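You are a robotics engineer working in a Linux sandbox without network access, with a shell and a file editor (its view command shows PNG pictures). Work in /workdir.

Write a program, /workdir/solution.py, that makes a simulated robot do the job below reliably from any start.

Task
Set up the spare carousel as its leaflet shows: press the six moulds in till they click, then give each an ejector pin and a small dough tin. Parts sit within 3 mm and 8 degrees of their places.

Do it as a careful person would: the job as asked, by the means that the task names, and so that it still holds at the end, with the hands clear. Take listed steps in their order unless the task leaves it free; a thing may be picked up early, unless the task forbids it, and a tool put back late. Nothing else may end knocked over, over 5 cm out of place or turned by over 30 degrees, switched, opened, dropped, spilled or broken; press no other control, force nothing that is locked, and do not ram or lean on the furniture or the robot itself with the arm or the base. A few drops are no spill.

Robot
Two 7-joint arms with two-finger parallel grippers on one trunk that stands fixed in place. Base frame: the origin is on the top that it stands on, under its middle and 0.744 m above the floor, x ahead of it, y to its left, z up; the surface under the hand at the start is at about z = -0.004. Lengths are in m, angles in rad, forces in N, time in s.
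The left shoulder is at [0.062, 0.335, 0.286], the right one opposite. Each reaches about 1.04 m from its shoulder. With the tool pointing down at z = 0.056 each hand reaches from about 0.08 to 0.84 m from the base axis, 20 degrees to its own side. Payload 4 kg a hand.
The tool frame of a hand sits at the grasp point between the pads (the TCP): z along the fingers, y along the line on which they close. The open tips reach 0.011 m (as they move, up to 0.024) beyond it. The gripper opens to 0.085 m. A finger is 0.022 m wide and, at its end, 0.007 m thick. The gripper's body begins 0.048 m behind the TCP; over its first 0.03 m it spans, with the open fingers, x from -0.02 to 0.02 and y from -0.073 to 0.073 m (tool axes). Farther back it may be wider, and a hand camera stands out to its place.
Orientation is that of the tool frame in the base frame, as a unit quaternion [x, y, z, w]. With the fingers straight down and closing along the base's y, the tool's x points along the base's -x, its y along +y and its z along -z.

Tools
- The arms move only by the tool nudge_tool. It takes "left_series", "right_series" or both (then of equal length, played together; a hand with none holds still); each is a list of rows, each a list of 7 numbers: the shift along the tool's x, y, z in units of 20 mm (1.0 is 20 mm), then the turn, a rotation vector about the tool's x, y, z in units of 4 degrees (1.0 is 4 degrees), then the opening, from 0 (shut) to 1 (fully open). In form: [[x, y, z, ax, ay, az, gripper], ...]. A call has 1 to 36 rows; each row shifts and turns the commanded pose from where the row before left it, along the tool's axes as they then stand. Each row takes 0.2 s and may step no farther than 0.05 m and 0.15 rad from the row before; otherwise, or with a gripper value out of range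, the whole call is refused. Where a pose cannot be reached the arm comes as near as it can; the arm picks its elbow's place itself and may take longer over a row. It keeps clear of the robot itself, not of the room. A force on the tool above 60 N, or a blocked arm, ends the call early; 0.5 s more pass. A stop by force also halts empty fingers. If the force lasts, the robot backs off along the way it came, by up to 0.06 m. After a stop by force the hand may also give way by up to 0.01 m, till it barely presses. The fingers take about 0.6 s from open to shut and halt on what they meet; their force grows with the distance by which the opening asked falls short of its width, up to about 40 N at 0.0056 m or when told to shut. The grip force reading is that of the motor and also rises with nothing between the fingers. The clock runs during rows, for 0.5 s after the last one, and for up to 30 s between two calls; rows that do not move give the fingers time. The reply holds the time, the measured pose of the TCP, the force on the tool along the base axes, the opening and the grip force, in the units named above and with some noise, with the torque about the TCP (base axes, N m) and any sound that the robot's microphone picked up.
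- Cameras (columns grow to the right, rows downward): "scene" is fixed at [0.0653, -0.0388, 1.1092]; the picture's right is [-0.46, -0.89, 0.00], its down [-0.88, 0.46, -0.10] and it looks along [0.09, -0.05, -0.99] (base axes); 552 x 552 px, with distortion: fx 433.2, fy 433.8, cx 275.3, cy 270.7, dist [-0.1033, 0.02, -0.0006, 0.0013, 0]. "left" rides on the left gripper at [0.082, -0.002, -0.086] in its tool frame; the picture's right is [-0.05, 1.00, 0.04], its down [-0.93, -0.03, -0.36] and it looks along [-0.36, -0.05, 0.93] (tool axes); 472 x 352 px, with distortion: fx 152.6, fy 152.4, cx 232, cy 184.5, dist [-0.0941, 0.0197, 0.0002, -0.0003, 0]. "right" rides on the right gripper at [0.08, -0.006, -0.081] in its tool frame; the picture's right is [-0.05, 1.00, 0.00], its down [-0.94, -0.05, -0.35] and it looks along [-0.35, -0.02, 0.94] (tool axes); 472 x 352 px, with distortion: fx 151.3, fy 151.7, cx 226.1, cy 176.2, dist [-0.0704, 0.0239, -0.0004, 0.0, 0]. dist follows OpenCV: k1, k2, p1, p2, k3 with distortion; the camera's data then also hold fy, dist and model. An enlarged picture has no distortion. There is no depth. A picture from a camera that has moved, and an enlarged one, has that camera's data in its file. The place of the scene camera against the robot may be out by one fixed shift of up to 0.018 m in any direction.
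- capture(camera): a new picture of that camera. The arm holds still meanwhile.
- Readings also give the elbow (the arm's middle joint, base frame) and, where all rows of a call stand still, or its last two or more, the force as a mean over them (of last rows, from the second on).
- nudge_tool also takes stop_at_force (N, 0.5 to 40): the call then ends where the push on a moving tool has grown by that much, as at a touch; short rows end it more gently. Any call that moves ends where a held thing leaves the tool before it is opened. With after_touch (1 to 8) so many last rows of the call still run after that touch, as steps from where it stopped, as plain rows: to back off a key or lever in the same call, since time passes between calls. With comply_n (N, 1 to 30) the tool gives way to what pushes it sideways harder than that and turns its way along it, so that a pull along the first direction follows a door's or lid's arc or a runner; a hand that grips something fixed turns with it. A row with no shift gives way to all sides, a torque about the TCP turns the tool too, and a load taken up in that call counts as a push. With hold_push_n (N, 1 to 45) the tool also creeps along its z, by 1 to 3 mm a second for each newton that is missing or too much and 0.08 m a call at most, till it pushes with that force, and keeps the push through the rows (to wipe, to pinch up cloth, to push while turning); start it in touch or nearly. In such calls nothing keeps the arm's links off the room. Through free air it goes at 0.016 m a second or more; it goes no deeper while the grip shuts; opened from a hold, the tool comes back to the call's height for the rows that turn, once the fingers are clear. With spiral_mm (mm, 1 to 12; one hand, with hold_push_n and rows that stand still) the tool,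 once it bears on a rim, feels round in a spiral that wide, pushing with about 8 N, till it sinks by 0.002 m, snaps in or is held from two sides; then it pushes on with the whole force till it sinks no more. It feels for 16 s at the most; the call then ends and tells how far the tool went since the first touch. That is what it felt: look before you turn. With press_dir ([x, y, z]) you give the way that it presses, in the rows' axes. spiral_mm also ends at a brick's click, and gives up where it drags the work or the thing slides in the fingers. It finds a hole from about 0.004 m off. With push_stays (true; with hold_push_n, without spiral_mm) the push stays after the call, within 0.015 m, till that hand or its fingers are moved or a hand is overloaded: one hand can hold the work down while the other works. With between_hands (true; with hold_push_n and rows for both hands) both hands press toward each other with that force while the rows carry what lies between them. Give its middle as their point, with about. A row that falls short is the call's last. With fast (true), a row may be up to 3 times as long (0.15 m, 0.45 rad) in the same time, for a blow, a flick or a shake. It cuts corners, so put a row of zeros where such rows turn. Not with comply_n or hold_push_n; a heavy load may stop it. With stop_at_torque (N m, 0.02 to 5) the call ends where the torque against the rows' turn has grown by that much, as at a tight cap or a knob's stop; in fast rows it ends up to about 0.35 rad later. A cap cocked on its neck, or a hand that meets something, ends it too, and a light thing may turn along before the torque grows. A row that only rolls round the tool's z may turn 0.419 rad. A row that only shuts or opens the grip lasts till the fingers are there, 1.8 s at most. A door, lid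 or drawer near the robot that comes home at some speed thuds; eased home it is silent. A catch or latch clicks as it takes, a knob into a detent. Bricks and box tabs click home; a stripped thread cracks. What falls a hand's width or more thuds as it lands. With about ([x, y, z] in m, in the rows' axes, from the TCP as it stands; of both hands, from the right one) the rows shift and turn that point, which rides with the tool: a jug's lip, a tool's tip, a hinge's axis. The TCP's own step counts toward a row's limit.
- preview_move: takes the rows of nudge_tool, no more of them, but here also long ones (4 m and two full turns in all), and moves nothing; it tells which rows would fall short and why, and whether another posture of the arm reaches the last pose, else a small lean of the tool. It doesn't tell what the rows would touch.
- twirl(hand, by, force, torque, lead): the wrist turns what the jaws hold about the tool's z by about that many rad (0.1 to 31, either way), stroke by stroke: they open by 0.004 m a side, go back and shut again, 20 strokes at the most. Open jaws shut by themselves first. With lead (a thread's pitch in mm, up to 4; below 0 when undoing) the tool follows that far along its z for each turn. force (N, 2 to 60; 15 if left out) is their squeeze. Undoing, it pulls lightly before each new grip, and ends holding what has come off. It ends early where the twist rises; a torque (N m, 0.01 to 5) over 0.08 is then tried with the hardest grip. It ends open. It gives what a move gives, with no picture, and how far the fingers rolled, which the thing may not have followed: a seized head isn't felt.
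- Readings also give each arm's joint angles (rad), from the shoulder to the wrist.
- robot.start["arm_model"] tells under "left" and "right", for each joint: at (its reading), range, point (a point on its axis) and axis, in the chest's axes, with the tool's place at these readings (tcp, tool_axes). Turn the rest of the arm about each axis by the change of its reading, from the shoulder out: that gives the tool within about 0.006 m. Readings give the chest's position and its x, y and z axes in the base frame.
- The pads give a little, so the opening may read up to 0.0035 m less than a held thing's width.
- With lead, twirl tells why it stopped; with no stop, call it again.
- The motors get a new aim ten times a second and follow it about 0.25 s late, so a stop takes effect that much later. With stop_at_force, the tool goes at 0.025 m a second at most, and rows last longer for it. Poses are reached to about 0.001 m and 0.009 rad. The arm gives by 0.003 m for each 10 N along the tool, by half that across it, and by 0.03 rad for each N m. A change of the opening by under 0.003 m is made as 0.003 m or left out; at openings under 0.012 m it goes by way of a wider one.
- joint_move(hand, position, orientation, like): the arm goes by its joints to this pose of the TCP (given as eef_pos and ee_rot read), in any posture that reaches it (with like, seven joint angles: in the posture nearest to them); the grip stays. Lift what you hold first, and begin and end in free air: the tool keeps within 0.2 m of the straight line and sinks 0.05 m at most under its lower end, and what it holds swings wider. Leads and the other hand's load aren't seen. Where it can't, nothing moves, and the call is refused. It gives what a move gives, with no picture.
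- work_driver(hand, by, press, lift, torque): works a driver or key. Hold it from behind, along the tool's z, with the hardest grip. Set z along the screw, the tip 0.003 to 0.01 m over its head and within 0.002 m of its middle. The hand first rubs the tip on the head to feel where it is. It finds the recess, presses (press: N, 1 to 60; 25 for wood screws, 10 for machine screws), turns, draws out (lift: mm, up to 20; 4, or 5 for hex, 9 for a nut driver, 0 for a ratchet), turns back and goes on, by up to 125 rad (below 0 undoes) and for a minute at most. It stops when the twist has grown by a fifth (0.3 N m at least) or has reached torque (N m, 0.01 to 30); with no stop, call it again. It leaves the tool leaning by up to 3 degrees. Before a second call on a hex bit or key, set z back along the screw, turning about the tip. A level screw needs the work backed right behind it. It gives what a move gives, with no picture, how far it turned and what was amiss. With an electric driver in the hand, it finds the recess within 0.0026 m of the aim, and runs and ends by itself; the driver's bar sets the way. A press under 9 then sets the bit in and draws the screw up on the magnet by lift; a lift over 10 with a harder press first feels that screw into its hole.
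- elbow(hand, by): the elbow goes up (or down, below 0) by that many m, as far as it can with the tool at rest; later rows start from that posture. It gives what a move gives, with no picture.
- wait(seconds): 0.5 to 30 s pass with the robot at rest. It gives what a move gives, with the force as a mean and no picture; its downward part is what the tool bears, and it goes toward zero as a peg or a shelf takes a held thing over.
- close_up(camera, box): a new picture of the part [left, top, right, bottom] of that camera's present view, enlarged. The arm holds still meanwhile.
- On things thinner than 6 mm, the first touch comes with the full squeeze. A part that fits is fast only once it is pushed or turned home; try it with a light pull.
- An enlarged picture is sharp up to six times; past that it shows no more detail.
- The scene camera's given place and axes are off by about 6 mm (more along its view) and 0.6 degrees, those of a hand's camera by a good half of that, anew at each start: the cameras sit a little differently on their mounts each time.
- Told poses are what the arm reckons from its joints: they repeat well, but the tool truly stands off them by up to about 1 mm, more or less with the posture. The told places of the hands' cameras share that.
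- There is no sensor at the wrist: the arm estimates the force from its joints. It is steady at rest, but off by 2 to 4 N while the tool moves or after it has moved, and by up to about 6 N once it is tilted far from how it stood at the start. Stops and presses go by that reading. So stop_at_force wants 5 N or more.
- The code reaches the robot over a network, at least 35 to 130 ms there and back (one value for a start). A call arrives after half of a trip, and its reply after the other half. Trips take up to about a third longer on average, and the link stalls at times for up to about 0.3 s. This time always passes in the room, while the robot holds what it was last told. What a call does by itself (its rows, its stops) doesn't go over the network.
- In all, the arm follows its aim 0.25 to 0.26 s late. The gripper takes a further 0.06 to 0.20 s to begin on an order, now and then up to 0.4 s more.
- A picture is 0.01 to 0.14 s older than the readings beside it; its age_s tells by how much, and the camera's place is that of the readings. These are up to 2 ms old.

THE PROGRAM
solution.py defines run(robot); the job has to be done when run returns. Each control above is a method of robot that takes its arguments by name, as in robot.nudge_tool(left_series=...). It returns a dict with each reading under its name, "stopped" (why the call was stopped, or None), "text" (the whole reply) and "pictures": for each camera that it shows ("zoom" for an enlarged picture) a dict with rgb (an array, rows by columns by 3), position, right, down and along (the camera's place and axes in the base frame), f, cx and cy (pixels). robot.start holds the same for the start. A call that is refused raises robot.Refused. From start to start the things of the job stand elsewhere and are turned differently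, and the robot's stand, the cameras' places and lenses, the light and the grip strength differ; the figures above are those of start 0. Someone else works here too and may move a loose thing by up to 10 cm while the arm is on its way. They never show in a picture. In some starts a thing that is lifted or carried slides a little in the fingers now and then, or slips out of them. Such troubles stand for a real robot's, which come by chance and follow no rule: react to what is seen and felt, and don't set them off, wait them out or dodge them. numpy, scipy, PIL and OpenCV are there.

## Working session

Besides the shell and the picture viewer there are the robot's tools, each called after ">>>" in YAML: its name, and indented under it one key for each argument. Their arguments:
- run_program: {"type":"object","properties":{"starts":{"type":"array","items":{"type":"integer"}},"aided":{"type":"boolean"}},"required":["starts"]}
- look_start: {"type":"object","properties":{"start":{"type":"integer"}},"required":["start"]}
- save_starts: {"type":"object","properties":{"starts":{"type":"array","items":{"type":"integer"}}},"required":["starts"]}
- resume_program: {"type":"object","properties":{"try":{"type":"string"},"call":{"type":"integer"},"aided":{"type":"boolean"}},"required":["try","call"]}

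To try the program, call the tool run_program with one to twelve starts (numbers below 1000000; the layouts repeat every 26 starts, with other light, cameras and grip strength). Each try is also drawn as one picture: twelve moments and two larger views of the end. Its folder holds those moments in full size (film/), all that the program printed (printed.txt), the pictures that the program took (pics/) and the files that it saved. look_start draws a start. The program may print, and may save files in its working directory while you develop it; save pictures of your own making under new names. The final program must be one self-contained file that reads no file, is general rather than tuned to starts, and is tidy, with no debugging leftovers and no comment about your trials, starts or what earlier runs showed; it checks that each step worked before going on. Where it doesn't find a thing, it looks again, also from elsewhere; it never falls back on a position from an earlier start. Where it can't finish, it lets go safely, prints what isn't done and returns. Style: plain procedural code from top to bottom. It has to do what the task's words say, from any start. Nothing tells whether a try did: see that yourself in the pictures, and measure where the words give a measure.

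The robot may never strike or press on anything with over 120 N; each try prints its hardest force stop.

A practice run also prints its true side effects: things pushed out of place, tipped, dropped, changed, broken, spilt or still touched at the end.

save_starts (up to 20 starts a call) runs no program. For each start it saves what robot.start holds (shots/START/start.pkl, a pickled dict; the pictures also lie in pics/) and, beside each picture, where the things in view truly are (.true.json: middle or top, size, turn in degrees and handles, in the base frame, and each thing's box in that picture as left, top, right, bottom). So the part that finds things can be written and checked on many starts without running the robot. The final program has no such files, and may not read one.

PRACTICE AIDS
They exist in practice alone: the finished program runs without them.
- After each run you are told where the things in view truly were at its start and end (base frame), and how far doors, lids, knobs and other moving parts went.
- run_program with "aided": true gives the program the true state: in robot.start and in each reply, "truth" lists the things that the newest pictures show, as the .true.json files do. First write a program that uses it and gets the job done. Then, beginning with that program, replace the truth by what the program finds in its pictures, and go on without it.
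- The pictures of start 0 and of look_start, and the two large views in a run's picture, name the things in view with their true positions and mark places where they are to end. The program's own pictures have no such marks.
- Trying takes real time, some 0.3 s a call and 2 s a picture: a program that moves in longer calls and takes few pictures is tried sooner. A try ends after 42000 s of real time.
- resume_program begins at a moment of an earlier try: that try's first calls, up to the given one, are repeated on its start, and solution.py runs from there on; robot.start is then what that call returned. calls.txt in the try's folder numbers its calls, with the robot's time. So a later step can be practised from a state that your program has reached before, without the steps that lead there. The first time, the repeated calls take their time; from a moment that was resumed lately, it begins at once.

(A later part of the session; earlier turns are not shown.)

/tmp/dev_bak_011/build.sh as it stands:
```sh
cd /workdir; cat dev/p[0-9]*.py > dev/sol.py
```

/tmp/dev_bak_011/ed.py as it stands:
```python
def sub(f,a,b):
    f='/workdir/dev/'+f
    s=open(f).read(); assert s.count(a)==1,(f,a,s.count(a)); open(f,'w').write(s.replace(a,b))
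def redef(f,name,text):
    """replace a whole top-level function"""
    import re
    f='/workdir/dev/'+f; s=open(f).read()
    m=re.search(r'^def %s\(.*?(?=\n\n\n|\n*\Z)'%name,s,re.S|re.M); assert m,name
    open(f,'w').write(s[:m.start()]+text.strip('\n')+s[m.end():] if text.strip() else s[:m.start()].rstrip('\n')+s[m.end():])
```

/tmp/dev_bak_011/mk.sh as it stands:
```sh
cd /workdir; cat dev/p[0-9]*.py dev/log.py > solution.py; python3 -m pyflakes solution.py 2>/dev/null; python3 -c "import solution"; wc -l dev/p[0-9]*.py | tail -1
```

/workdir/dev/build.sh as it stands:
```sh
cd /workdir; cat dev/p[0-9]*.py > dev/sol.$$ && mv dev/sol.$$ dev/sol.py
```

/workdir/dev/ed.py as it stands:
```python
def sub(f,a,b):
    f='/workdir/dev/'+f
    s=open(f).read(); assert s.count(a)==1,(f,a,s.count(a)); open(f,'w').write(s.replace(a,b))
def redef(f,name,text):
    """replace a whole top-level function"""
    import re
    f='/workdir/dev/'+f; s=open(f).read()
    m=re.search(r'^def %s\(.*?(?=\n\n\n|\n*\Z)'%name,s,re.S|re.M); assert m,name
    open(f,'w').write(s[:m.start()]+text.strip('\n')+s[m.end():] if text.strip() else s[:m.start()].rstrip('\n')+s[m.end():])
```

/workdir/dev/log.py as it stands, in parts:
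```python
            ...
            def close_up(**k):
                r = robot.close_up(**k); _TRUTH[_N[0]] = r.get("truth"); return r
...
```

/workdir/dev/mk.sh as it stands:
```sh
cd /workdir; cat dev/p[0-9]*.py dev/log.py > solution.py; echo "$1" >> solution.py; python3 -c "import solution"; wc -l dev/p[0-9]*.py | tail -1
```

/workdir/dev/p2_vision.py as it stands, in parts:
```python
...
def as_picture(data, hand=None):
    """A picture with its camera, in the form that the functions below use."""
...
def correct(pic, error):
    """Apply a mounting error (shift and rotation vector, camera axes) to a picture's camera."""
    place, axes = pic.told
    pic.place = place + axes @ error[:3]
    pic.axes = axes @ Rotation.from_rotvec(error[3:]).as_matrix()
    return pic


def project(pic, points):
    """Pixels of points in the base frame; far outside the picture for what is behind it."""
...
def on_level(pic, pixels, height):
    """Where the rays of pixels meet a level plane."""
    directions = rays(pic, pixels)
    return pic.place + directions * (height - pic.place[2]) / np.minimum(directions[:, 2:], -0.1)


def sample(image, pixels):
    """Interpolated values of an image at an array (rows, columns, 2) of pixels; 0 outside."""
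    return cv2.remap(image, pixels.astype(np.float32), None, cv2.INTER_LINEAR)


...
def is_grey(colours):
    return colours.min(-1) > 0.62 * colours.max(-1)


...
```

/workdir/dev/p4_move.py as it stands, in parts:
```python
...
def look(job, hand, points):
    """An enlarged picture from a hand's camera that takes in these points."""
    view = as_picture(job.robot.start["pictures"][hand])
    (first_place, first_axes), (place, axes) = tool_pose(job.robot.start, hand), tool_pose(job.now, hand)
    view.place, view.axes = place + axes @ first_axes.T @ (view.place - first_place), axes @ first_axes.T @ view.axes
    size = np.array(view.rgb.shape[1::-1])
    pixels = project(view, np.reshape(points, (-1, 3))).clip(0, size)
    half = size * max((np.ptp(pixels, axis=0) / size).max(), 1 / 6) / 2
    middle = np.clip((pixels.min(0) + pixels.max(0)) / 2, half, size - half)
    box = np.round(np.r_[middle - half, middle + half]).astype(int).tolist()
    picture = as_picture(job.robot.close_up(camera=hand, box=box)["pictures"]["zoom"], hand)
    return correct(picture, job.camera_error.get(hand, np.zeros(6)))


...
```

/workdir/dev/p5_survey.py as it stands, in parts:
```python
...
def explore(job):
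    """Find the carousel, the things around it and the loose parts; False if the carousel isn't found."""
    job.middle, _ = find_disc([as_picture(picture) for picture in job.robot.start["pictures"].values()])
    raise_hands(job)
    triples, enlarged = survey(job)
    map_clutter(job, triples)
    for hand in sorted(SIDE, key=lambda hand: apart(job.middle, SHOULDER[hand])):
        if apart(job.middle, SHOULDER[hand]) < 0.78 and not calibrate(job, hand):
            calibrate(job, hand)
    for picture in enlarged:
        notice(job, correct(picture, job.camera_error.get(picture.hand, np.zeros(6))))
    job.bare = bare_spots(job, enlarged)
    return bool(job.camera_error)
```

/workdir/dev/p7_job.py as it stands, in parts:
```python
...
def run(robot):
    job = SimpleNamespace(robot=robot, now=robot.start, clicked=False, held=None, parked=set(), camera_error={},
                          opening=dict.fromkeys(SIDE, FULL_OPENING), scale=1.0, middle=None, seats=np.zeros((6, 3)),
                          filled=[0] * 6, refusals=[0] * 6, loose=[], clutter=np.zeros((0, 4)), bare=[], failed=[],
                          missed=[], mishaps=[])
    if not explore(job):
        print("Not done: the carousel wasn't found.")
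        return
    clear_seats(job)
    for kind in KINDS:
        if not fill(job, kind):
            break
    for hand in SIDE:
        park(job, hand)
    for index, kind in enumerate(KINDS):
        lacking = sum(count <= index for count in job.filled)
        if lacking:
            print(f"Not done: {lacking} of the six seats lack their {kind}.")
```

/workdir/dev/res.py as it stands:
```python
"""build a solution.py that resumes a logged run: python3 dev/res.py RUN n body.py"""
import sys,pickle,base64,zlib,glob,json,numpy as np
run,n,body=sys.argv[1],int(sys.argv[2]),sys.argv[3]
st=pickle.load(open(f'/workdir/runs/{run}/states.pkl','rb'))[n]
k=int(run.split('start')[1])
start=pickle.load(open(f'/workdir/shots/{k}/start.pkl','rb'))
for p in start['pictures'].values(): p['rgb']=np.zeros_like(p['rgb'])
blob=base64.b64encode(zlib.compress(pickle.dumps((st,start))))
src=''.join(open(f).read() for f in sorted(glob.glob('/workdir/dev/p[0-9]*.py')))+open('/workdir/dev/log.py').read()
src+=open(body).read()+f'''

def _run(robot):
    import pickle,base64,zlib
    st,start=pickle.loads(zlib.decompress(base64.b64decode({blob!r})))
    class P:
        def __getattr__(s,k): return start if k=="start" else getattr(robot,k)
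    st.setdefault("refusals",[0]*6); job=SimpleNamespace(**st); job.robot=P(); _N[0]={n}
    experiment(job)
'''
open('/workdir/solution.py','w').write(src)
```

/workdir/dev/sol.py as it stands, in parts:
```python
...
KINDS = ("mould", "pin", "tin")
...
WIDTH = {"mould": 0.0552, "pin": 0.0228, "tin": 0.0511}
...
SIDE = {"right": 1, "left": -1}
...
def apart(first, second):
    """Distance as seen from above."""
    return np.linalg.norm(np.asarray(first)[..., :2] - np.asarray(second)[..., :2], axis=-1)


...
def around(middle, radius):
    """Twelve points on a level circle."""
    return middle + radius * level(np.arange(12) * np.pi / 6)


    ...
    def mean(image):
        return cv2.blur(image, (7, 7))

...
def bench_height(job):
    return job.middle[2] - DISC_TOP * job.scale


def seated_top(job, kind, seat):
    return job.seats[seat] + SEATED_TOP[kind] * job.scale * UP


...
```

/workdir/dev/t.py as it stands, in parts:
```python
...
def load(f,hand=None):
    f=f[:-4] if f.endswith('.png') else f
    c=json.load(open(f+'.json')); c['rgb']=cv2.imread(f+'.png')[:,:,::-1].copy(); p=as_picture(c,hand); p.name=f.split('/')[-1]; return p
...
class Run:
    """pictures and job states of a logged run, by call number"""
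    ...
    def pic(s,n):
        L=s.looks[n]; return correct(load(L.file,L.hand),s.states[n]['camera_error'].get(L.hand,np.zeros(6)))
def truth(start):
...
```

View /workdir/dev/v/b.png

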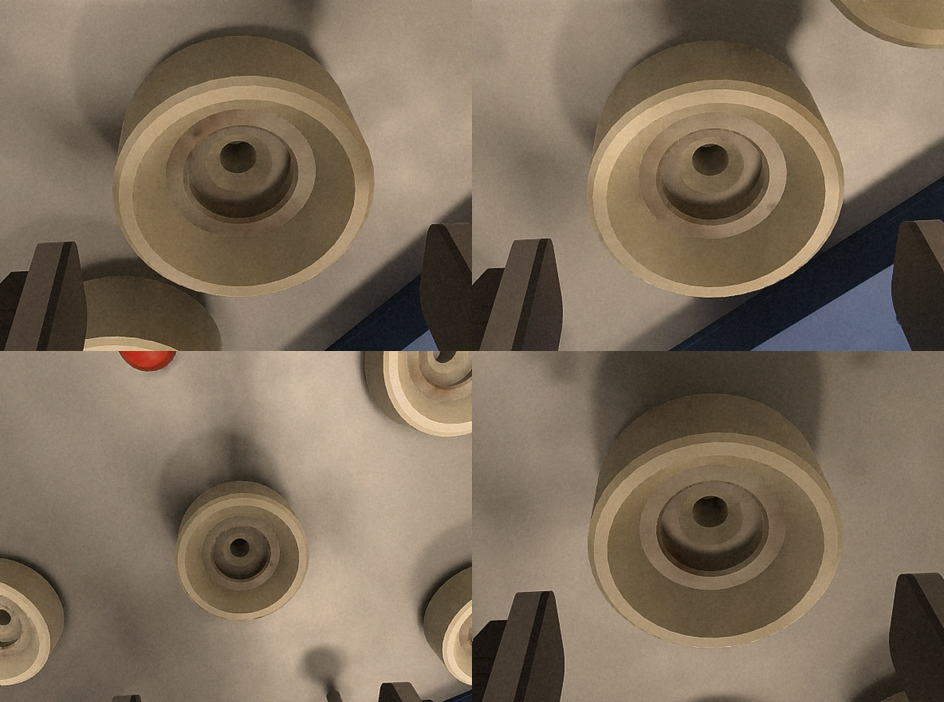

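```bash
cd /workdir/dev && sed -n 1,75p p2_vision.py; sed -n 250,345p p2_vision.py; grep -n "rgb" p2_vision.py | cut -c1-150
```

```text
# ---------------------------------------------------------------- pictures

def as_picture(data, hand=None):
    """A picture with its camera, in the form that the functions below use."""
    axes = np.column_stack([data["right"], data["down"], data["along"]])
    axes = Rotation.from_matrix(axes).as_matrix()
    place = np.array(data["position"], float)
    return SimpleNamespace(
        rgb=np.ascontiguousarray(data["rgb"], np.uint8), hand=hand, edges={},
        told=(place, axes), place=place, axes=axes,
        focal=np.array([data["f"], data.get("fy", data["f"])], float),
        middle=np.array([data["cx"], data["cy"]], float),
        dist=np.array(data.get("dist", np.zeros(5)), float))


def correct(pic, error):
    """Apply a mounting error (shift and rotation vector, camera axes) to a picture's camera."""
    place, axes = pic.told
    pic.place = place + axes @ error[:3]
    pic.axes = axes @ Rotation.from_rotvec(error[3:]).as_matrix()
    return pic


def project(pic, points):
    """Pixels of points in the base frame; far outside the picture for what is behind it."""
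    local = (points - pic.place) @ pic.axes
    flat = local[..., :2] / np.maximum(local[..., 2:], 1e-3)
    square = np.minimum((flat ** 2).sum(-1, keepdims=True), 16.0)
    pixels = pic.middle + pic.focal * flat * (1 + pic.dist[0] * square + pic.dist[1] * square ** 2)
    return np.where(square < 9.0, pixels, -1e3)


def rays(pic, pixels):
    """Unit directions of pixels in the base frame."""
    flat = ((np.asarray(pixels, float) - pic.middle) / pic.focal).reshape(-1, 1, 2)
    flat = cv2.undistortPointsIter(flat, np.eye(3), pic.dist, None, None,
                                   (cv2.TERM_CRITERIA_COUNT, 30, 0))[:, 0]
    return unit(np.column_stack([flat, np.ones(len(flat))]) @ pic.axes.T)


def on_level(pic, pixels, height):
    """Where the rays of pixels meet a level plane."""
    directions = rays(pic, pixels)
    return pic.place + directions * (height - pic.place[2]) / np.minimum(directions[:, 2:], -0.1)


def sample(image, pixels):
    """Interpolated values of an image at an array (rows, columns, 2) of pixels; 0 outside."""
    return cv2.remap(image, pixels.astype(np.float32), None, cv2.INTER_LINEAR)


def in_view(pic, points, margin=0):
    pixels = project(pic, points)
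    size = np.array(pic.rgb.shape[1::-1]) - 1
    return ((pixels >= margin) & (pixels <= size - margin)).all(-1)


def level_grid(centre, half, step):
    """A square of points on the level plane through centre."""
    offsets = np.arange(-half, half + step / 2, step)
    x, y = np.meshgrid(offsets, offsets)
    return np.asarray(centre) + np.stack([x, y, 0 * x], -1)


def edge_field(rgb, floor=1.0):
    """Edge directions as doubled angles, of length near 1 on any crisp edge, faint or strong."""
    smooth = cv2.GaussianBlur(rgb.astype(np.float32), (0, 0), 0.9)
    gx = cv2.Sobel(smooth, -1, 1, 0, scale=0.125)
    gy = cv2.Sobel(smooth, -1, 0, 1, scale=0.125)
    power = (gx * gx + gy * gy).mean(-1) + 1e-6
    softness = np.sqrt(cv2.morphologyEx(power, cv2.MORPH_OPEN, np.ones((7, 7))) / power)
    weight = np.minimum(1.5 * (1 - softness), 1) ** 2
    weight /= cv2.dilate(power, np.ones((3, 3))) + floor + 2 * np.quantile(power, 0.3)


def patch_look(pic, centre, half):
    """The colour of a level square, and how much pattern it has beyond smooth shading."""
    face = np.float32(sample(pic.rgb, project(pic, level_grid(centre, half, half / 7))))
    shading = np.polynomial.polynomial.polyvander2d(*np.indices(face.shape[:2]).reshape(2, -1), [2, 2])
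    grey = face.mean(-1).ravel()
    pattern = grey - shading @ np.linalg.lstsq(shading, grey, rcond=None)[0]
    return np.median(face, (0, 1)), pattern.std() / max(np.median(grey), 1)


def is_grey(colours):
    return colours.min(-1) > 0.62 * colours.max(-1)


def right_colour(pic, kind, top, slack=1.0):
    """Dough is yellow; moulds and pins are grey, and the head of a pin is plain and bright."""
    colour, pattern = patch_look(pic, top, 0.24 * WIDTH[kind])
    red, green, blue = colour
    if kind == "tin":
        return blue < 0.7 * green and 0.5 * red < green < 1.15 * red
    ground = np.median(sample(pic.rgb, project(pic, around(top, 0.016)[None])))
    return is_grey(colour) and (kind == "mould" or pattern < 0.04 * slack and slack * colour.mean() > 0.9 * ground)


def convincing(pics, part, scale):
    """Whether a fallen part's match rests on edges of all directions, and on something of its colour."""
    core = part.top - np.linspace(0.2, 0.8, 7)[:, None] * part.axis * HEIGHT[part.kind] * scale
    grey = np.mean([is_grey(sample(pic.rgb, project(pic, core[None]))) for pic in pics])
    worst = []
    for pic in pics:
        pixels, expected = outline(pic, part.kind, scale, part.top, part.axis, view_of(pic, part.top, part.axis))
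        kept = unit(expected[0]) @ level(np.arange(12) * np.pi / 6)[:, :2].T < 0.5
        shown = (sample(edges_of(pic, 0), pixels) * expected).sum(-1)
        worst.append(np.min(shown @ kept / (np.linalg.norm(expected, axis=-1) @ kept + 1e-9)))
    enough = part.share > (0.24 if part.kind == "pin" else 0.33)
    return enough and np.mean(worst) > 0.19 and (part.kind == "tin" or grey > 0.35)


def upright_parts(pic, kind, scale, height):
    """All upright parts of a kind, with their tops at this height, that a picture shows."""
    size = np.array(pic.rgb.shape[1::-1])
    middle, *corners = on_level(pic, size * np.array([(0.5, 0.5), (0, 0), (0, 1), (1, 0), (1, 1)]), height)
    grid = level_grid(middle, min(np.abs(corners - middle).max(), 0.3), 0.0012)
    rings = ring_map(pic, grid, scale * np.array(RIM_RADII[kind]))
    guesses = grid[(rings == cv2.dilate(rings, np.ones((15, 15)))) & (rings > 0.3)]
    fits = [fit_upright(pic, kind, scale, guess, 0.003) for guess in guesses
            if in_view(pic, around(guess, WIDTH[kind] / 2)).all() and right_colour(pic, kind, guess)]
    return [SimpleNamespace(kind=kind, top=top, axis=UP, share=share) for top, share in fits if share > 0.38]


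def rough_poses(pic, kind, scale, centre):
    """Tops and axes at which a part roughly matches, turned in any way and with its middle within 5 cm of a place."""
    rises = np.linspace(-0.995, 0.995, 200)
    axes = level(2.4 * np.arange(200)) * np.sqrt(1 - rises[:, None] ** 2) + rises[:, None] * UP
    stride = 0.00125 * pic.focal[0] / ((centre - pic.place) @ pic.axes[:, 2])
    middle, size = project(pic, centre), int(600 * np.hypot(WIDTH[kind], HEIGHT[kind]))
    grid = middle + stride * level_grid([0, 0, 0], 44 + size, 1)[..., :2]
    field, maps = sample(edges_of(pic, 1), grid), []
    for axis in axes:
        top = centre + axis * HEIGHT[kind] * scale / 2
        pixels, expected = outline(pic, kind, scale, top, axis, (view_of(pic, top, axis)[0], 300))
        columns, rows = (np.round((pixels[0] - middle) / stride).astype(int).clip(-size, size) + size).T
        template = np.zeros((2 * size + 1, 2 * size + 1, 2), np.float32)
        np.add.at(template, (rows, columns), expected[0] / (len(rows) + 15))
        maps.append(cv2.matchTemplate(field, template, cv2.TM_CCORR))
    for some_maps, some_axes in zip(np.split(np.array(maps), [40, 160]), np.split(axes, [40, 160])):
        shares = some_maps.max(0)
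        peaks = (shares == cv2.dilate(shares, np.ones((11, 11)))) & (shares > 0.1)
        for pixel, axis in zip(grid[size:-size, size:-size][peaks], some_axes[some_maps.argmax(0)[peaks]]):
            yield on_level(pic, pixel, centre[2])[0] + axis * HEIGHT[kind] * scale / 2, axis


def hide_edges(pic, parts, scale):
    """Take the edges of known parts out of a picture's edge field."""
    mask = np.ones(pic.rgb.shape[:2], np.float32)
    for part in parts:
        pixels, _ = outline(pic, part.kind, scale, part.top, part.axis, view_of(pic, part.top, part.axis))
        for pixel in np.round(pixels[0]).astype(int).tolist():
            cv2.circle(mask, pixel, round(0.0025 * pic.focal[0] / np.linalg.norm(part.top - pic.place)), 0, -1)
    pic.edges = {0: edges_of(pic, 0) * mask[..., None]}


def tumbled_parts(pics, kind, scale, centres, bench):
    """Parts in any pose near some places, as several pictures show them; the likeliest first."""
    guesses, tried, found = [], [], []
    for pic, centre in product(pics, centres):
        for top, axis in rough_poses(pic, kind, scale, centre):
            tops = top + np.arange(-24, 21, 2)[:, None] * 0.001 * unit(top - pic.place)
            shares = joint_match(pics, kind, scale, tops, axis, 1)
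            shares *= tops[:, 2] > bench + rest_height(kind, slant_of(axis)) * scale - 0.006
            guesses.append((shares.max(), tops[shares.argmax()], axis))
    for _, top, axis in sorted(guesses, key=lambda guess: -guess[0]):
        if len(tried) < 20 and not any(apart(top, other) < 0.006 and axis @ way > 0.8 for other, way in tried):
            tried.append((top, axis))
            top, axis, share = fit_pose(pics, kind, scale, top, axis)
11:        rgb=np.ascontiguousarray(data["rgb"], np.uint8), hand=hand, edges={},
56:    size = np.array(pic.rgb.shape[1::-1]) - 1
67:def edge_field(rgb, floor=1.0):
69:    smooth = cv2.GaussianBlur(rgb.astype(np.float32), (0, 0), 0.9)
81:        pic.edges[blur] = cv2.GaussianBlur(edges_of(pic, 0), (0, 0), blur) if blur else edge_field(pic.rgb)
232:    rgb = cv2.GaussianBlur(pic.rgb, (0, 0), 0.35 * shrink) if shrink > 1.5 else pic.rgb
233:    rgb = cv2.remap(rgb, project(pic, grid).astype(np.float32), None, cv2.INTER_CUBIC,
236:        rgb=rgb, edges={0: edge_field(rgb, 0.5) * in_view(pic, grid, 1)[..., None]},
254:    face = np.float32(sample(pic.rgb, project(pic, level_grid(centre, half, half / 7))))
271:    ground = np.median(sample(pic.rgb, project(pic, around(top, 0.016)[None])))
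278:    grey = np.mean([is_grey(sample(pic.rgb, project(pic, core[None]))) for pic in pics])
291:    size = np.array(pic.rgb.shape[1::-1])
325:    mask = np.ones(pic.rgb.shape[:2], np.float32)
362:        hue, saturation, value = cv2.split(cv2.cvtColor(pic.rgb, cv2.COLOR_RGB2HSV))
443:    flats = [sample(np.float32(pic.rgb.mean(-1)), project(pic, grid)) for pic in pics]
```

```bash
cd /workdir/dev && sed -n 350,473p p2_vision.py
```

```text
                                       key=lambda pose: pose[2])
            found.append(SimpleNamespace(kind=kind, top=top, axis=axis, share=share))
    return sorted(found, key=lambda part: -part.share)


# ---------------------------------------------------------------- the carousel in pictures

def find_disc(pics):
    """The rough middle of the orange disc, where these pictures agree on it, and their agreement."""
    grid = level_grid([0.3, 0, DISC_TOP], 1.2, 0.005)
    orange, seen = np.zeros(grid.shape[:2]), np.full(grid.shape[:2], 0.5)
    for pic in pics:
        hue, saturation, value = cv2.split(cv2.cvtColor(pic.rgb, cv2.COLOR_RGB2HSV))
        pixels = project(pic, grid)
        orange += sample(np.float32((hue > 4) & (hue < 32) & (saturation > 110) & (value > 70)), pixels)
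        seen += sample(np.float32(value > 55), pixels)
    radius = np.hypot(*np.mgrid[-33:34, -33:34]) * 0.005 / DISC_RADIUS
    inside, outside = radius < 0.95, (radius > 1.1) & (radius < 1.35)
    score = cv2.filter2D(orange / seen, -1, inside / inside.sum() - outside / outside.sum())
    return grid[np.unravel_index(score.argmax(), score.shape)], score.max()


def seat_places(middle, turn, scale):
    """The six seats of a disc (or of discs at rows of places)."""
    return middle[..., None, :] + SEAT_CIRCLE * scale * level(turn + np.arange(6) * np.pi / 3)


def sight_seats(pic, middle, reach):
    """The pixels of the empty seats in a picture of the whole disc."""
    grid = level_grid(middle, DISC_RADIUS + reach, 0.0012)
    rings = np.max([ring_map(pic, grid, [radius]) for radius in (0.0175, 0.019, 0.0205, 0.022)], 0)
    rings = cv2.dilate(rings, np.ones((5, 5)))
    middles = level_grid(middle, reach, 0.002).reshape(-1, 3)
    best = (-1, None, None)
    for turn, scale in product(np.radians(np.arange(0, 60, 2)), np.arange(0.88, 1.17, 0.02)):
        seats = seat_places(middles, turn, scale)
        score = sample(rings, (seats - grid[0, 0])[..., :2] / 0.0012).mean(1)
        best = max(best, (score.max(), seats[score.argmax()], scale), key=lambda item: item[0])
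    _, seats, scale = best
    for reach in (0.005, 0.001):
        fits = [fit_upright(pic, "seat", scale, seat, reach) for seat in seats]
        seats = np.array([top for top, _ in fits])
        good = np.array([share > 0.35 for _, share in fits])
        sides = np.linalg.norm(seats - np.roll(seats, 1, 0), axis=1)[good & np.roll(good, 1)]
        scale = sides.mean() / SEAT_CIRCLE if len(sides) else scale
    return project(pic, seats[good])


def adjust_camera(sightings, height, height_doubt):
    """The camera's mounting error and the disc that best explain the seats seen from several sides.

    Gives the error and the middle, turn and scale of the disc.
    """
    def misses(x):
        seats = seat_places(x[6:9], x[9], x[10])
        points = np.vstack([on_level(correct(pic, x[:6]), pixels, x[8]) for pic, pixels in sightings])
        return (points - seats[apart(points[:, None], seats).argmin(1)])[:, :2].ravel()

    def residuals(x):
        return np.r_[misses(x) / 0.0005, x[:3] / 0.008, x[3:6] / 0.01, (x[8] - height) / height_doubt]

    first = on_level(*max(sightings, key=lambda item: len(item[1])), height)[:, :2]
    middle = np.linalg.lstsq(np.c_[2 * first, np.ones(len(first))], (first ** 2).sum(1), rcond=None)[0][:2]
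    spoke = first[0] - middle
    start = np.r_[np.zeros(6), middle, height, np.arctan2(spoke[1], spoke[0]), np.linalg.norm(spoke) / SEAT_CIRCLE]
    x = least_squares(residuals, start, loss="soft_l1", f_scale=2.0, x_scale=0.01).x
    return x[:6], x[6:9], x[9], x[10]


# ---------------------------------------------------------------- the bench in pictures

def find_wall(pics, centre):
    """The wall as a huge column, from the two long edges of the bench around a point on it."""
    grid = level_grid(centre, 0.64, 0.004)
    field = np.mean([edges_of(top_view(pic, grid), 0) for pic in pics], 0)
    angles, offsets = np.radians(np.arange(-25, 25, 0.25)), np.arange(-0.6, 1.0, 0.004)
    lines = np.array([np.histogram(grid @ level(angle), offsets, weights=field @ level(2 * angle)[:2])[0]
                      for angle in angles])
    front, back = lines * (offsets[1:] < 0), lines * (offsets[1:] > 0.62)
    best = (front.max(1) + back.max(1)).argmax()
    return (*(offsets[back[best].argmax()] - 0.015 + 50) * level(angles[best])[:2], 50, 2.0)


def raised_points(pics, bench):
    """Points above the bench on which three pictures agree that were taken at one height."""
    def mean(image):
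        return cv2.blur(image, (7, 7))

    def deviation(image):
        return np.sqrt(np.maximum(mean(image * image) - mean(image) ** 2, 0) + 1.0)

    eye, step = pics[0].place, 0.0025
    grid = level_grid([*eye[:2], bench], 0.6, step)
    flats = [sample(np.float32(pic.rgb.mean(-1)), project(pic, grid)) for pic in pics]
    zooms = 1 + np.arange(-0.15, 1.3, 0.014) * np.linspace(1, 1.9, 104)
    scores = np.ones((len(zooms), *grid.shape[:2]), np.float32)
    first, first_mean, first_deviation = flats[0], mean(flats[0]), deviation(flats[0])
    for (index, zoom), (pic, flat) in product(enumerate(zooms), zip(pics[1:], flats[1:])):
        moved = cv2.warpAffine(flat, np.c_[np.eye(2), (pic.place - eye)[:2] * (zoom - 1) / step], flat.shape)
        likeness = (mean(first * moved) - first_mean * mean(moved)) / (first_deviation * deviation(moved))
        scores[index] = np.minimum(scores[index], likeness)
    best, peak = scores.argmax(0), scores.max(0)
    scores[abs(zooms[:, None, None] - zooms[best]) < 0.13] = -1
    inside = np.all([in_view(pic, grid, 12) for pic in pics], 0)
    sure = inside & (peak > 0.88) & (1 - scores.max(0) > 2.5 * (1 - peak) + 0.03) & (first_deviation > 3)
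    points = eye + (grid[sure] - eye) / zooms[best[sure], None]
    return points[points[:, 2] > bench + 0.016]


def cloud_columns(clouds):
    """Thin columns up to those points of some clouds that are dense, or that a second cloud confirms."""
    cell, low, shape = 0.01, np.array([-0.3, -1.5, -0.05]), (150, 300, 45)
    bounds = np.c_[low, low + cell * np.array(shape)]
    nearby = np.array([uniform_filter(np.float32(np.histogramdd(cloud, shape, bounds)[0]), 3) * 27 for cloud in clouds])
    real = ((nearby > 7.5).sum(0) >= 2) | (nearby.sum(0) > 150)
    points = np.vstack(clouds)
    points = points[((points > bounds[:, 0]) & (points < bounds[:, 1])).all(1)]
    cells = ((points - low) / cell).astype(int)
    points, cells = points[real[tuple(cells.T)]], cells[real[tuple(cells.T)]]
    keys = cells[:, 0] * shape[1] + cells[:, 1]
    order = np.argsort(keys)
    groups = np.split(points[order], np.flatnonzero(np.diff(keys[order])) + 1)
    return np.reshape([(*group[:, :2].mean(0), 0.003, np.quantile(group[:, 2], 0.8))
                       for group in groups if len(group) >= 6], (-1, 4))
```

```bash
cd /workdir/dev && cat > q.py <<'EOF'
from t import *
rows=[]
for d in sorted(glob.glob('/workdir/runs/0[12]*_start*')):
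    if int(d.split('/')[-1][:3])<14: continue
    for h in ('left','right'):
        fs=sorted(glob.glob(d+'/pics/*_%s.png'%h))
        if len(fs)<4: continue
        out=[]
        for f in fs:
            im=cv2.imread(f)[:,:,::-1].astype(float); p=im[(im.min(-1)>40)&(im.max(-1)<250)]
            out.append(np.median(p/p.mean(-1,keepdims=True),0))
        out=np.array(out); rows.append((np.median(out[:,2]/out[:,0]),d.split('/')[-1],h,len(fs),fs[0].split('/')[-1],out[0].round(2),np.median(out,0).round(2),np.ptp(out[:,2]/out[:,0]).round(2)))
rows.sort(key=lambda r:r[0])
for r in rows[:8]+rows[len(rows)//2:len(rows)//2+2]+rows[-6:]: print('%.2f'%r[0],*r[1:])
print(len(rows), max(abs(r[5]-r[6]).max() for r in rows))
EOF
python3 q.py
```

```text
0.70 025_start218 right 22 000_right.png [1.23 0.98 0.79] [1.2  0.98 0.83] 0.07
0.81 015_start19 left 4 000_left.png [1.08 1.   0.92] [1.1  1.   0.89] 0.04
0.81 014_start12 left 10 000_left.png [1.12 0.99 0.89] [1.11 0.99 0.9 ] 0.02
0.81 025_start218 left 10 000_left.png [1.07 1.06 0.86] [1.07 1.06 0.87] 0.06
0.82 025_start214 right 19 000_right.png [1.09 1.03 0.87] [1.07 1.03 0.88] 0.05
0.82 016_start16 right 19 000_right.png [1.09 1.03 0.89] [1.08 1.03 0.89] 0.03
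0.83 020_start33 left 10 000_left.png [1.08 0.99 0.93] [1.09 1.   0.91] 0.05
0.83 015_start17 left 13 000_left.png [1.08 1.03 0.89] [1.07 1.03 0.89] 0.03
0.93 020_start50 left 13 000_left.png [1.03 1.02 0.96] [1.03 1.01 0.96] 0.02
0.94 016_start9 right 13 000_right.png [1.01 1.   0.99] [1.03 1.   0.97] 0.05
1.05 025_start209 left 13 000_left.png [0.97 1.   1.02] [0.97 1.   1.02] 0.04
1.08 025_start209 right 16 000_right.png [0.93 1.05 1.02] [0.93 1.05 1.01] 0.1
1.08 021_start31 left 10 000_left.png [0.98 0.98 1.03] [0.97 0.98 1.05] 0.06
1.09 016_start8 left 7 000_left.png [0.92 1.04 1.04] [0.94 1.04 1.03] 0.03
1.10 025_start217 left 16 000_left.png [0.94 1.   1.05] [0.95 1.   1.05] 0.03
1.11 016_start8 right 22 000_right.png [0.94 1.03 1.03] [0.93 1.04 1.03] 0.07
67 0.30000000000000004
```

```bash
cd /workdir/dev && cat > e.py <<'EOF'
from ed import *
sub('p2_vision.py','hand=hand, edges={},\n','hand=hand, edges={}, cast=np.ones(3),\n')
sub('p2_vision.py','return np.median(face, (0, 1)), pattern','return np.median(face, (0, 1)) / pic.cast, pattern')
sub('p2_vision.py','is_grey(sample(pic.rgb, project(pic, core[None])))','is_grey(sample(pic.rgb, project(pic, core[None])) / pic.cast)')
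sub('p2_vision.py','''def patch_look(''','''def colour_cast(pic):
    """The tint of a wide picture, most of which is taken up by the grey bench."""
    lit = pic.rgb[(pic.rgb.min(-1) > 40) & (pic.rgb.max(-1) < 250)]
    return np.median(np.vstack([np.ones(3), lit / lit.mean(-1, keepdims=True)]), 0)


def patch_look(''')
redef('p4_move.py','capture','''def calibrated(job, picture):
    """A hand's picture with all that is known so far of its camera's tint and mounting."""
    picture.cast = np.median(job.casts[picture.hand], 0)
    return correct(picture, job.camera_error.get(picture.hand, np.zeros(6)))


def capture(job, hand):
    picture = as_picture(job.robot.capture(camera=hand)["pictures"][hand], hand)
    job.casts[hand].append(colour_cast(picture))
    return calibrated(job, picture)
''')
sub('p4_move.py','''    picture = as_picture(job.robot.close_up(camera=hand, box=box)["pictures"]["zoom"], hand)
    return correct(picture, job.camera_error.get(hand, np.zeros(6)))''','''    return calibrated(job, as_picture(job.robot.close_up(camera=hand, box=box)["pictures"]["zoom"], hand))''')
sub('p5_survey.py','correct(picture, job.camera_error.get(picture.hand, np.zeros(6)))','calibrated(job, picture)')
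sub('p7_job.py','missed=[], mishaps=[])','missed=[], mishaps=[], casts={hand: [np.ones(3)] for hand in SIDE})')
sub('res.py','st.setdefault("refusals",[0]*6);','st.setdefault("refusals",[0]*6); st.setdefault("casts",{{h:[np.ones(3)] for h in SIDE}});')
sub('t.py',"L=s.looks[n]; return correct(load(L.file,L.hand),s.states[n]['camera_error'].get(L.hand,np.zeros(6)))","L=s.looks[n]; j=s.job(n); j.casts=s.casts(); return calibrated(j,load(L.file,L.hand))\n    def casts(s):\n        if not hasattr(s,'_c'): s._c={h:[np.ones(3)]+[colour_cast(load(f)) for f in sorted(glob.glob(s.dir+'/pics/*_%s.png'%h))[1:]] for h in SIDE}\n        return s._c")
EOF
python3 e.py
cat > q.py <<'EOF'
from t import *
# colour margins of true parts, after white balance
out={k:[] for k in KINDS}
for d in sorted(glob.glob('/workdir/runs/02[015]_start*')):
    if not os.path.exists(d+'/states.pkl'): continue
    R=Run(d.split('/')[-1])
    for n,L in R.looks.items():
        job=R.job(n)
        if L.what=='AGAIN' and L.file:
            pic=R.pic(n); c=on_level(pic,np.array([236,176.]),bench_height(job)+0.02)[0]
            ps=[p for p in job.loose if p.kind==L.kind and p.axis[2]==1]
            if not ps: continue
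            p=min(ps,key=lambda p:apart(p.top,c)); top=p.top
            if 'GONE' in L.line and '218' not in d or apart(top,c)>0.04: continue
        elif L.what=='SEATED' and L.file: pic=R.pic(n); top=seated_top(job,L.kind,L.seat)
        else: continue
        col,pat=patch_look(pic,top,0.24*WIDTH[L.kind]); ground=np.median(sample(pic.rgb, project(pic, around(top, 0.016)[None])))
        out[L.kind].append((col.min()/col.max(),col[2]/col[1],col[1]/col[0],pat,col.mean()/ground,L.what=='SEATED',R.name,n))
for k,v in out.items():
  for s in (0,1):
    a=np.array([x[:5] for x in v if x[5]==s]); print(k,s,len(a),'min/max b/g g/r pat bright'); print(np.quantile(a,[0,0.02,.5,.98,1],axis=0).T.round(2))
EOF
python3 q.py; cd ..; sed -n '/^PLAN #280/,/^SEARCH #290/p' runs/025_start209/printed.txt | cut -c1-220;  sed -n '/^PLAN #356/,/^PLAN #382/p' runs/025_start216/printed.txt | grep -v "jm\|look" | cut -c1-220
```

```text
mould 0 265 min/max b/g g/r pat bright
[[0.79 0.8  0.89 0.98 0.99]
 [0.79 0.85 0.94 1.03 1.16]
 [0.85 0.86 0.97 1.12 1.14]
 [0.03 0.14 0.2  0.27 0.3 ]
 [0.71 0.79 0.9  1.02 1.11]]
mould 1 0 min/max b/g g/r pat bright
PLAN #280 pin [1, 2, 1, 1, 1, 1] right [0.3797 0.2417 0.0343]  seat 3 tilt -0 lean -0 cost 0.00 5.3s
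   #281 445 r jm [0.3737 0.2313 0.1493] q [ 1.06  0.93  0.    0.89  0.    1.32 -0.01] -> [0.3735 0.2313 0.1492] F[0.2, 1.6, 0.6] op 32.8/0 q3 -0.03 
   #282 look
  AGAIN d [0.15 0.35 0.  ]  0.63
   #283 447 r nudge n5 d[12.6  0.1 46.8] g32.8  -> [0.3795 0.2419 0.1023] F[1.0, 0.6, 0.5] op 32.8/0 q3 -0.04 
   #284 448 r nudge n5 d[ 0.2  0.3 18. ] g32.8 {'stop_at_force': 6} -> [0.38   0.2417 0.0839] F[0.9, 0.5, -0.9] op 32.8/0 q3 -0.03 
   #285 look
  AGAIN d [ 0.4 -0.   0. ]  0.68
   #286 449 r nudge n2 d[ 0.4  0.  16.6] g32.8  -> [0.3806 0.2421 0.0673] F[1.5, 0.9, 0.0] op 32.8/0 q3 -0.03 
   #287 451 r nudge n5 d[-0.2 -0.3 18. ] g32.8 {'stop_at_force': 6} -> [0.38   0.2422 0.05  ] F[0.8, 0.3, 0.6] op 32.8/0 q3 -0.04 
   #288 452 r nudge n2 d[0. 0. 0.] g15.8  -> [0.3802 0.2422 0.0496] F[1.1, 0.2, 0.2] op 16.0/0 q3 -0.04 
   #289 454 r nudge n2 d[0. 0. 0.] g32.8  -> [0.3802 0.2422 0.0496] F[1.3, 0.3, 0.5] op 32.8/0 q3 -0.04 
   #290 456 r nudge n7 d[  0.   -0.1 -95.7] g32.8  -> [0.38   0.2424 0.1455] F[0.6, 0.3, -0.6] op 32.8/0 q3 -0.04 
TAKE FAILED #290 mould  | pin 106,197(0.55) 450,17(0.76) 258,-198(0.54) 164,-238(0.61) | tin 460,-310(0.60) 363,-347(0.64) 504,-398(0.60) 422,-428(0.64) 295,-384(0.59) 328,-449(0.71)
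SEARCH #290 pin [0.38   0.2424 0.1455]
PLAN #356 pin [1, 2, 2, 2, 2, 1] right [ 0.5862 -0.0467  0.0347]  seat 5 tilt -0 lean -0 cost 0.00 0.9s
  AGAIN d [-0.15  0.3   0.  ]  0.60
   #360 577 r nudge n5 d[12.  -0.6 46.4] g30.8  -> [ 0.5853 -0.0463  0.1035] F[-0.3, 0.8, 0.1] op 30.8/0 q3 -0.00 
   #361 579 r nudge n5 d[ 0.6  0.4 18.6] g30.8 {'stop_at_force': 6} -> [ 0.5868 -0.0467  0.0847] F[1.3, 1.4, 0.6] op 30.8/0 q3 -0.01 
  AGAIN GONE
   #363 580 r nudge n4 d[ -0.5  -0.7 -53.4] g30.8  -> [ 0.5862 -0.0463  0.1384] F[1.0, 1.3, 0.5] op 31.2/0 q3 -0.01 
TAKE FAILED #363 mould  | pin 196,-313(0.62) | tin 364,-524(0.68) 333,-633(0.57) 214,-477(0.54) 260,-534(0.56) 155,-588(0.59) 230,-613(0.70)
SEARCH #363 pin [ 0.5862 -0.0463  0.1384]
   #365 587 r nudge n2 d[0. 0. 0.] g85.0  -> [ 0.5586 -0.0337  0.2404] F[0.2, -0.2, -0.2] op 85.2/0 q3 0.04 
  TUMBLED 202.3s 0.36 [650. -35.  12.] [0.94 0.22 0.26] 0.36 [650. -35.  13.] [0.94 0.21 0.26]
FOUND #370 pin 196,-313(0.62) 649,-34(0.36 ax[0.94 0.22 0.26])
PLAN #370 pin [1, 2, 2, 2, 2, 1] right [ 0.6496 -0.0346  0.0116] [0.94 0.22 0.26] seat None tilt -5 lean 70 cost 0.88 5.0s
   #371 630 r nudge n2 d[0. 0. 0.] g30.8  -> [ 0.582  -0.0764  0.2401] F[0.9, 0.9, 0.7] op 30.8/0 q3 -0.02 
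  AGAIN d [-0.3193  2.6225 -0.    ] [0.94 0.21 0.26] 0.63
   #374 638 r nudge n5 d[ 7.9 -3.  47.4] g30.8  -> [ 0.6478 -0.0319  0.0814] F[0.4, 0.4, 1.4] op 30.8/0 q3 0.03 
   #375 640 r nudge n5 d[ 1.9  0.4 17.7] g30.8 {'stop_at_force': 6} -> [ 0.6485 -0.0321  0.064 ] F[-2.2, 0.0, 1.7] op 30.8/0 q3 0.04 
  AGAIN d [ 0.4398 -0.1592  0.    ] [0.94 0.21 0.27] 0.57
   #377 641 r nudge n2 d[ 1.6  0.3 17.3] g30.8  -> [ 0.6491 -0.0321  0.0476] F[-5.0, -0.1, 3.8] op 30.8/0 q3 0.04 
   #378 643 r nudge n5 d[ 1.1  0.1 19. ] g30.8 {'stop_at_force': 6} -> [ 0.6484 -0.0325  0.0382] F[-0.9, 0.4, 0.5] op 30.8/0 q3 0.03 ['stopped in row 4 (..force']
   #379 644 r nudge n3 d[ 1.2 -0.1  9.5] g30.8 {'stop_at_force': 6} -> [ 0.6489 -0.0318  0.0342] F[-1.5, 0.8, 0.4] op 30.8/0 q3 0.03 ['stopped in row 3 (..force']
   #380 645 r nudge n2 d[0.2 0.5 5.6] g30.8 {'stop_at_force': 6} -> [ 0.6489 -0.0321  0.0324] F[-1.8, 0.3, 0.0] op 30.8/0 q3 0.03 ['stopped in row 2 (..force']
   #381 646 r nudge n1 d[0.1 0.2 3.8] g30.8 {'stop_at_force': 6} -> [ 0.649  -0.0324  0.0329] F[-2.0, 0.5, 0.6] op 30.8/0 q3 0.03 ['stopped in row 1 (..force']
   #382 648 r nudge n6 d[ -6.6  -0.4 -83.6] g30.8  -> [ 0.6462 -0.0314  0.11  ] F[-8.6, 0.9, -5.0] op 30.8/0 q3 0.03 
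TAKE FAILED #382 mould  | pin 196,-313(0.62) 649,-32(0.57 ax[0.94 0.21 0.27]) | tin 364,-524(0.68) 333,-633(0.57) 214,-477(0.54) 260,-534(0.56) 155,-588(0.59) 230,-613(0.70)
PLAN #382 pin [1, 2, 2, 2, 2, 1] left [ 0.6497 -0.0321  0.0116] [0.94 0.21 0.27] seat None tilt -4 lean 70 cost 1.09 4.4s/workdir/dev/q.py:18: RuntimeWarning: invalid value encountered in scalar divide
  out[L.kind].append((col.min()/col.max(),col[2]/col[1],col[1]/col[0],pat,col.mean()/ground,L.what=='SEATED',R.name,n))
Traceback (most recent call last):
  File "/workdir/dev/q.py", line 21, in <module>
    a=np.array([x[:5] for x in v if x[5]==s]); print(k,s,len(a),'min/max b/g g/r pat bright'); print(np.quantile(a,[0,0.02,.5,.98,1],axis=0).T.round(2))
                                                                                                     ~~~~~~~~~~~^^^^^^^^^^^^^^^^^^^^^^^^^^^^
IndexError: index -1 is out of bounds for axis 0 with size 0
```

```bash
cd /workdir/dev && sed -i 's/; print(np.quantile(a,\[0,0.02,.5,.98,1\],axis=0).T.round(2))/; len(a) and print(np.nanquantile(a,[0,0.02,.5,.98,1],axis=0).T.round(2))/' q.py && python3 q.py 2>/dev/null | tail -n +8
```

```text
pin 0 239 min/max b/g g/r pat bright
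[[0.81 0.84 0.93 0.98 0.99]
 [0.83 0.84 0.98 1.09 1.12]
 [0.89 0.9  0.97 1.16 1.17]
 [0.   0.   0.01 0.04 0.06]
 [0.6  0.69 1.21 2.58 3.46]]
pin 1 118 min/max b/g g/r pat bright
[[0.86 0.86 0.93 0.98 0.99]
 [0.86 0.9  0.99 1.09 1.09]
 [0.9  0.91 0.98 1.16 1.17]
 [0.   0.   0.01 0.03 0.04]
 [0.92 0.93 1.48 2.03 2.07]]
tin 0 247 min/max b/g g/r pat bright
[[0.23 0.26 0.4  0.55 0.57]
 [0.3  0.32 0.48 0.62 0.63]
 [0.69 0.72 0.83 0.97 1.  ]
 [0.02 0.02 0.03 0.06 0.09]
 [0.77 0.8  0.89 1.07 1.23]]
tin 1 120 min/max b/g g/r pat bright
[[0.25 0.27 0.41 0.54 0.58]
 [0.3  0.33 0.49 0.61 0.64]
 [0.71 0.72 0.84 0.97 1.  ]
 [0.02 0.02 0.03 0.04 0.04]
 [0.79 0.8  0.88 0.96 0.98]]
```

```bash
cd /workdir/dev && cat >> q.py <<'EOF'
print('----')
for name in sorted({x[6] for x in out['tin']}):
    R=Run(name); print(name,end=' ')
    for h in SIDE:
        t=[x[:3] for x in out['tin'] if x[6]==name and R.looks[x[7]].hand==h]; p=[x[:3] for x in out['pin'] if x[6]==name and R.looks[x[7]].hand==h]
        print('|',h[0],len(R.casts()[h]),np.median(R.casts()[h],0).round(2),'tin',np.median(t,0).round(2) if t else '','pin',np.median(p,0).round(2) if p else '',end='')
    print()
EOF
python3 q.py 2>/dev/null | sed -n '/----/,$p'
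```

```text
----
020_start22 | r 19 [1.04 0.96 0.99] tin [0.52 0.53 0.97] pin [0.86 0.98 1.16]| l 13 [1.03 0.97 1.01] tin [0.43 0.46 0.94] pin [0.89 0.93 1.12]
020_start23 | r 19 [1.04 1.   0.96] tin [0.48 0.57 0.83] pin [0.93 1.06 1.  ]| l 13 [1.07 0.98 0.95] tin [0.48 0.56 0.85] pin [0.94 1.03 1.04]
020_start25 | r 22 [1.02 1.05 0.93] tin [0.4  0.51 0.79] pin [nan nan nan]| l 10 [0.99 1.05 0.96] tin  pin [0.93 0.98 0.95]
020_start41 | r 22 [1.03 1.03 0.94] tin [0.31 0.41 0.75] pin [0.93 1.07 0.96]| l 10 [1.01 1.04 0.96] tin  pin [0.93 1.06 0.94]
020_start50 | r 16 [1.03 1.04 0.92] tin [0.41 0.52 0.8 ] pin [0.92 1.07 0.92]| l 13 [1.03 1.01 0.96] tin [0.38 0.46 0.82] pin 
021_start26 | r 22 [1.05 1.   0.95] tin [0.41 0.48 0.86] pin | l 10 [1.02 1.06 0.93] tin  pin [nan nan nan]
021_start28 | r 22 [0.96 1.04 0.99] tin [0.4  0.53 0.75] pin [0.91 0.99 0.92]| l 4 [1.01 1.   0.99] tin  pin 
021_start30 | r 16 [1.06 1.03 0.9 ] tin [0.39 0.48 0.81] pin [0.94 1.05 1.02]| l 13 [1.04 1.03 0.92] tin  pin [0.84 1.12 1.06]
021_start31 | r 19 [1.   1.04 0.96] tin [0.47 0.56 0.84] pin [0.93 0.96 0.98]| l 10 [0.97 0.98 1.05] tin [0.38 0.44 0.85] pin [0.85 0.85 1.03]
021_start32 | r 19 [1.02 1.01 0.97] tin [0.46 0.53 0.86] pin | l 10 [1.02 1.01 0.97] tin [0.42 0.5  0.84] pin [0.98 0.98 1.01]
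021_start37 | r 19 [1.04 1.   0.95] tin [0.4  0.42 0.95] pin [0.93 0.97 1.07]| l 10 [1.08 1.01 0.91] tin [0.38 0.4  0.96] pin [0.91 1.01 1.1 ]
021_start40 | r 16 [1.01 1.   0.99] tin [0.39 0.43 0.89] pin [nan nan nan]| l 13 [0.97 1.06 0.98] tin  pin [0.92 1.03 0.93]
021_start59 | r 22 [1.05 0.97 0.97] tin [0.52 0.57 0.9 ] pin [0.94 0.96 1.06]| l 10 [0.97 1.03 1.  ] tin  pin [0.97 1.02 0.98]
025_start209 | r 16 [0.94 1.05 1.01] tin [0.43 0.56 0.77] pin [0.9  1.01 0.9 ]| l 13 [0.97 1.   1.02] tin [0.37 0.46 0.81] pin [0.88 0.92 0.96]
025_start211 | r 19 [1.03 0.98 1.  ] tin [0.47 0.53 0.89] pin [0.92 0.92 1.07]| l 1 [1. 1. 1.] tin  pin 
025_start213 | r 19 [1.05 1.01 0.93] tin [0.35 0.44 0.79] pin [0.94 1.07 0.96]| l 13 [1.08 1.01 0.91] tin [0.29 0.38 0.76] pin [0.94 1.06 0.96]
025_start214 | r 19 [1.07 1.03 0.89] tin [0.34 0.47 0.72] pin | l 10 [1.08 0.98 0.94] tin [0.3  0.41 0.75] pin [0.94 0.97 0.97]
025_start216 | r 22 [1.08 0.99 0.92] tin [0.31 0.37 0.83] pin [0.97 0.97 1.02]| l 7 [1.03 1.05 0.93] tin  pin [0.94 1.05 0.97]
025_start217 | r 13 [1.03 1.   0.96] tin [0.49 0.59 0.83] pin [0.92 1.05 1.04]| l 16 [0.95 1.   1.05] tin [0.44 0.54 0.81] pin [0.97 0.97 1.01]
025_start218 | r 22 [1.19 0.98 0.84] tin [0.57 0.59 0.96] pin [0.96 0.97 1.05]| l 10 [1.07 1.06 0.87] tin  pin 
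025_start220 | r 22 [1.   1.01 0.99] tin [0.31 0.38 0.83] pin | l 10 [0.99 1.03 0.98] tin  pin [0.89 0.95 0.94]
```

```bash
cd /workdir/dev && cat > e.py <<'EOF'
from ed import *
sub('p2_vision.py','> 0.62 * colours.max(-1)','> 0.65 * colours.max(-1)')
sub('p2_vision.py','return blue < 0.7 * green and 0.5 * red < green < 1.15 * red','return blue < 0.36 * (red + green) and 0.5 * red < green < 1.2 * red')
EOF
python3 e.py; cd ..; sh dev/mk.sh
```

```text
 1587 total
```

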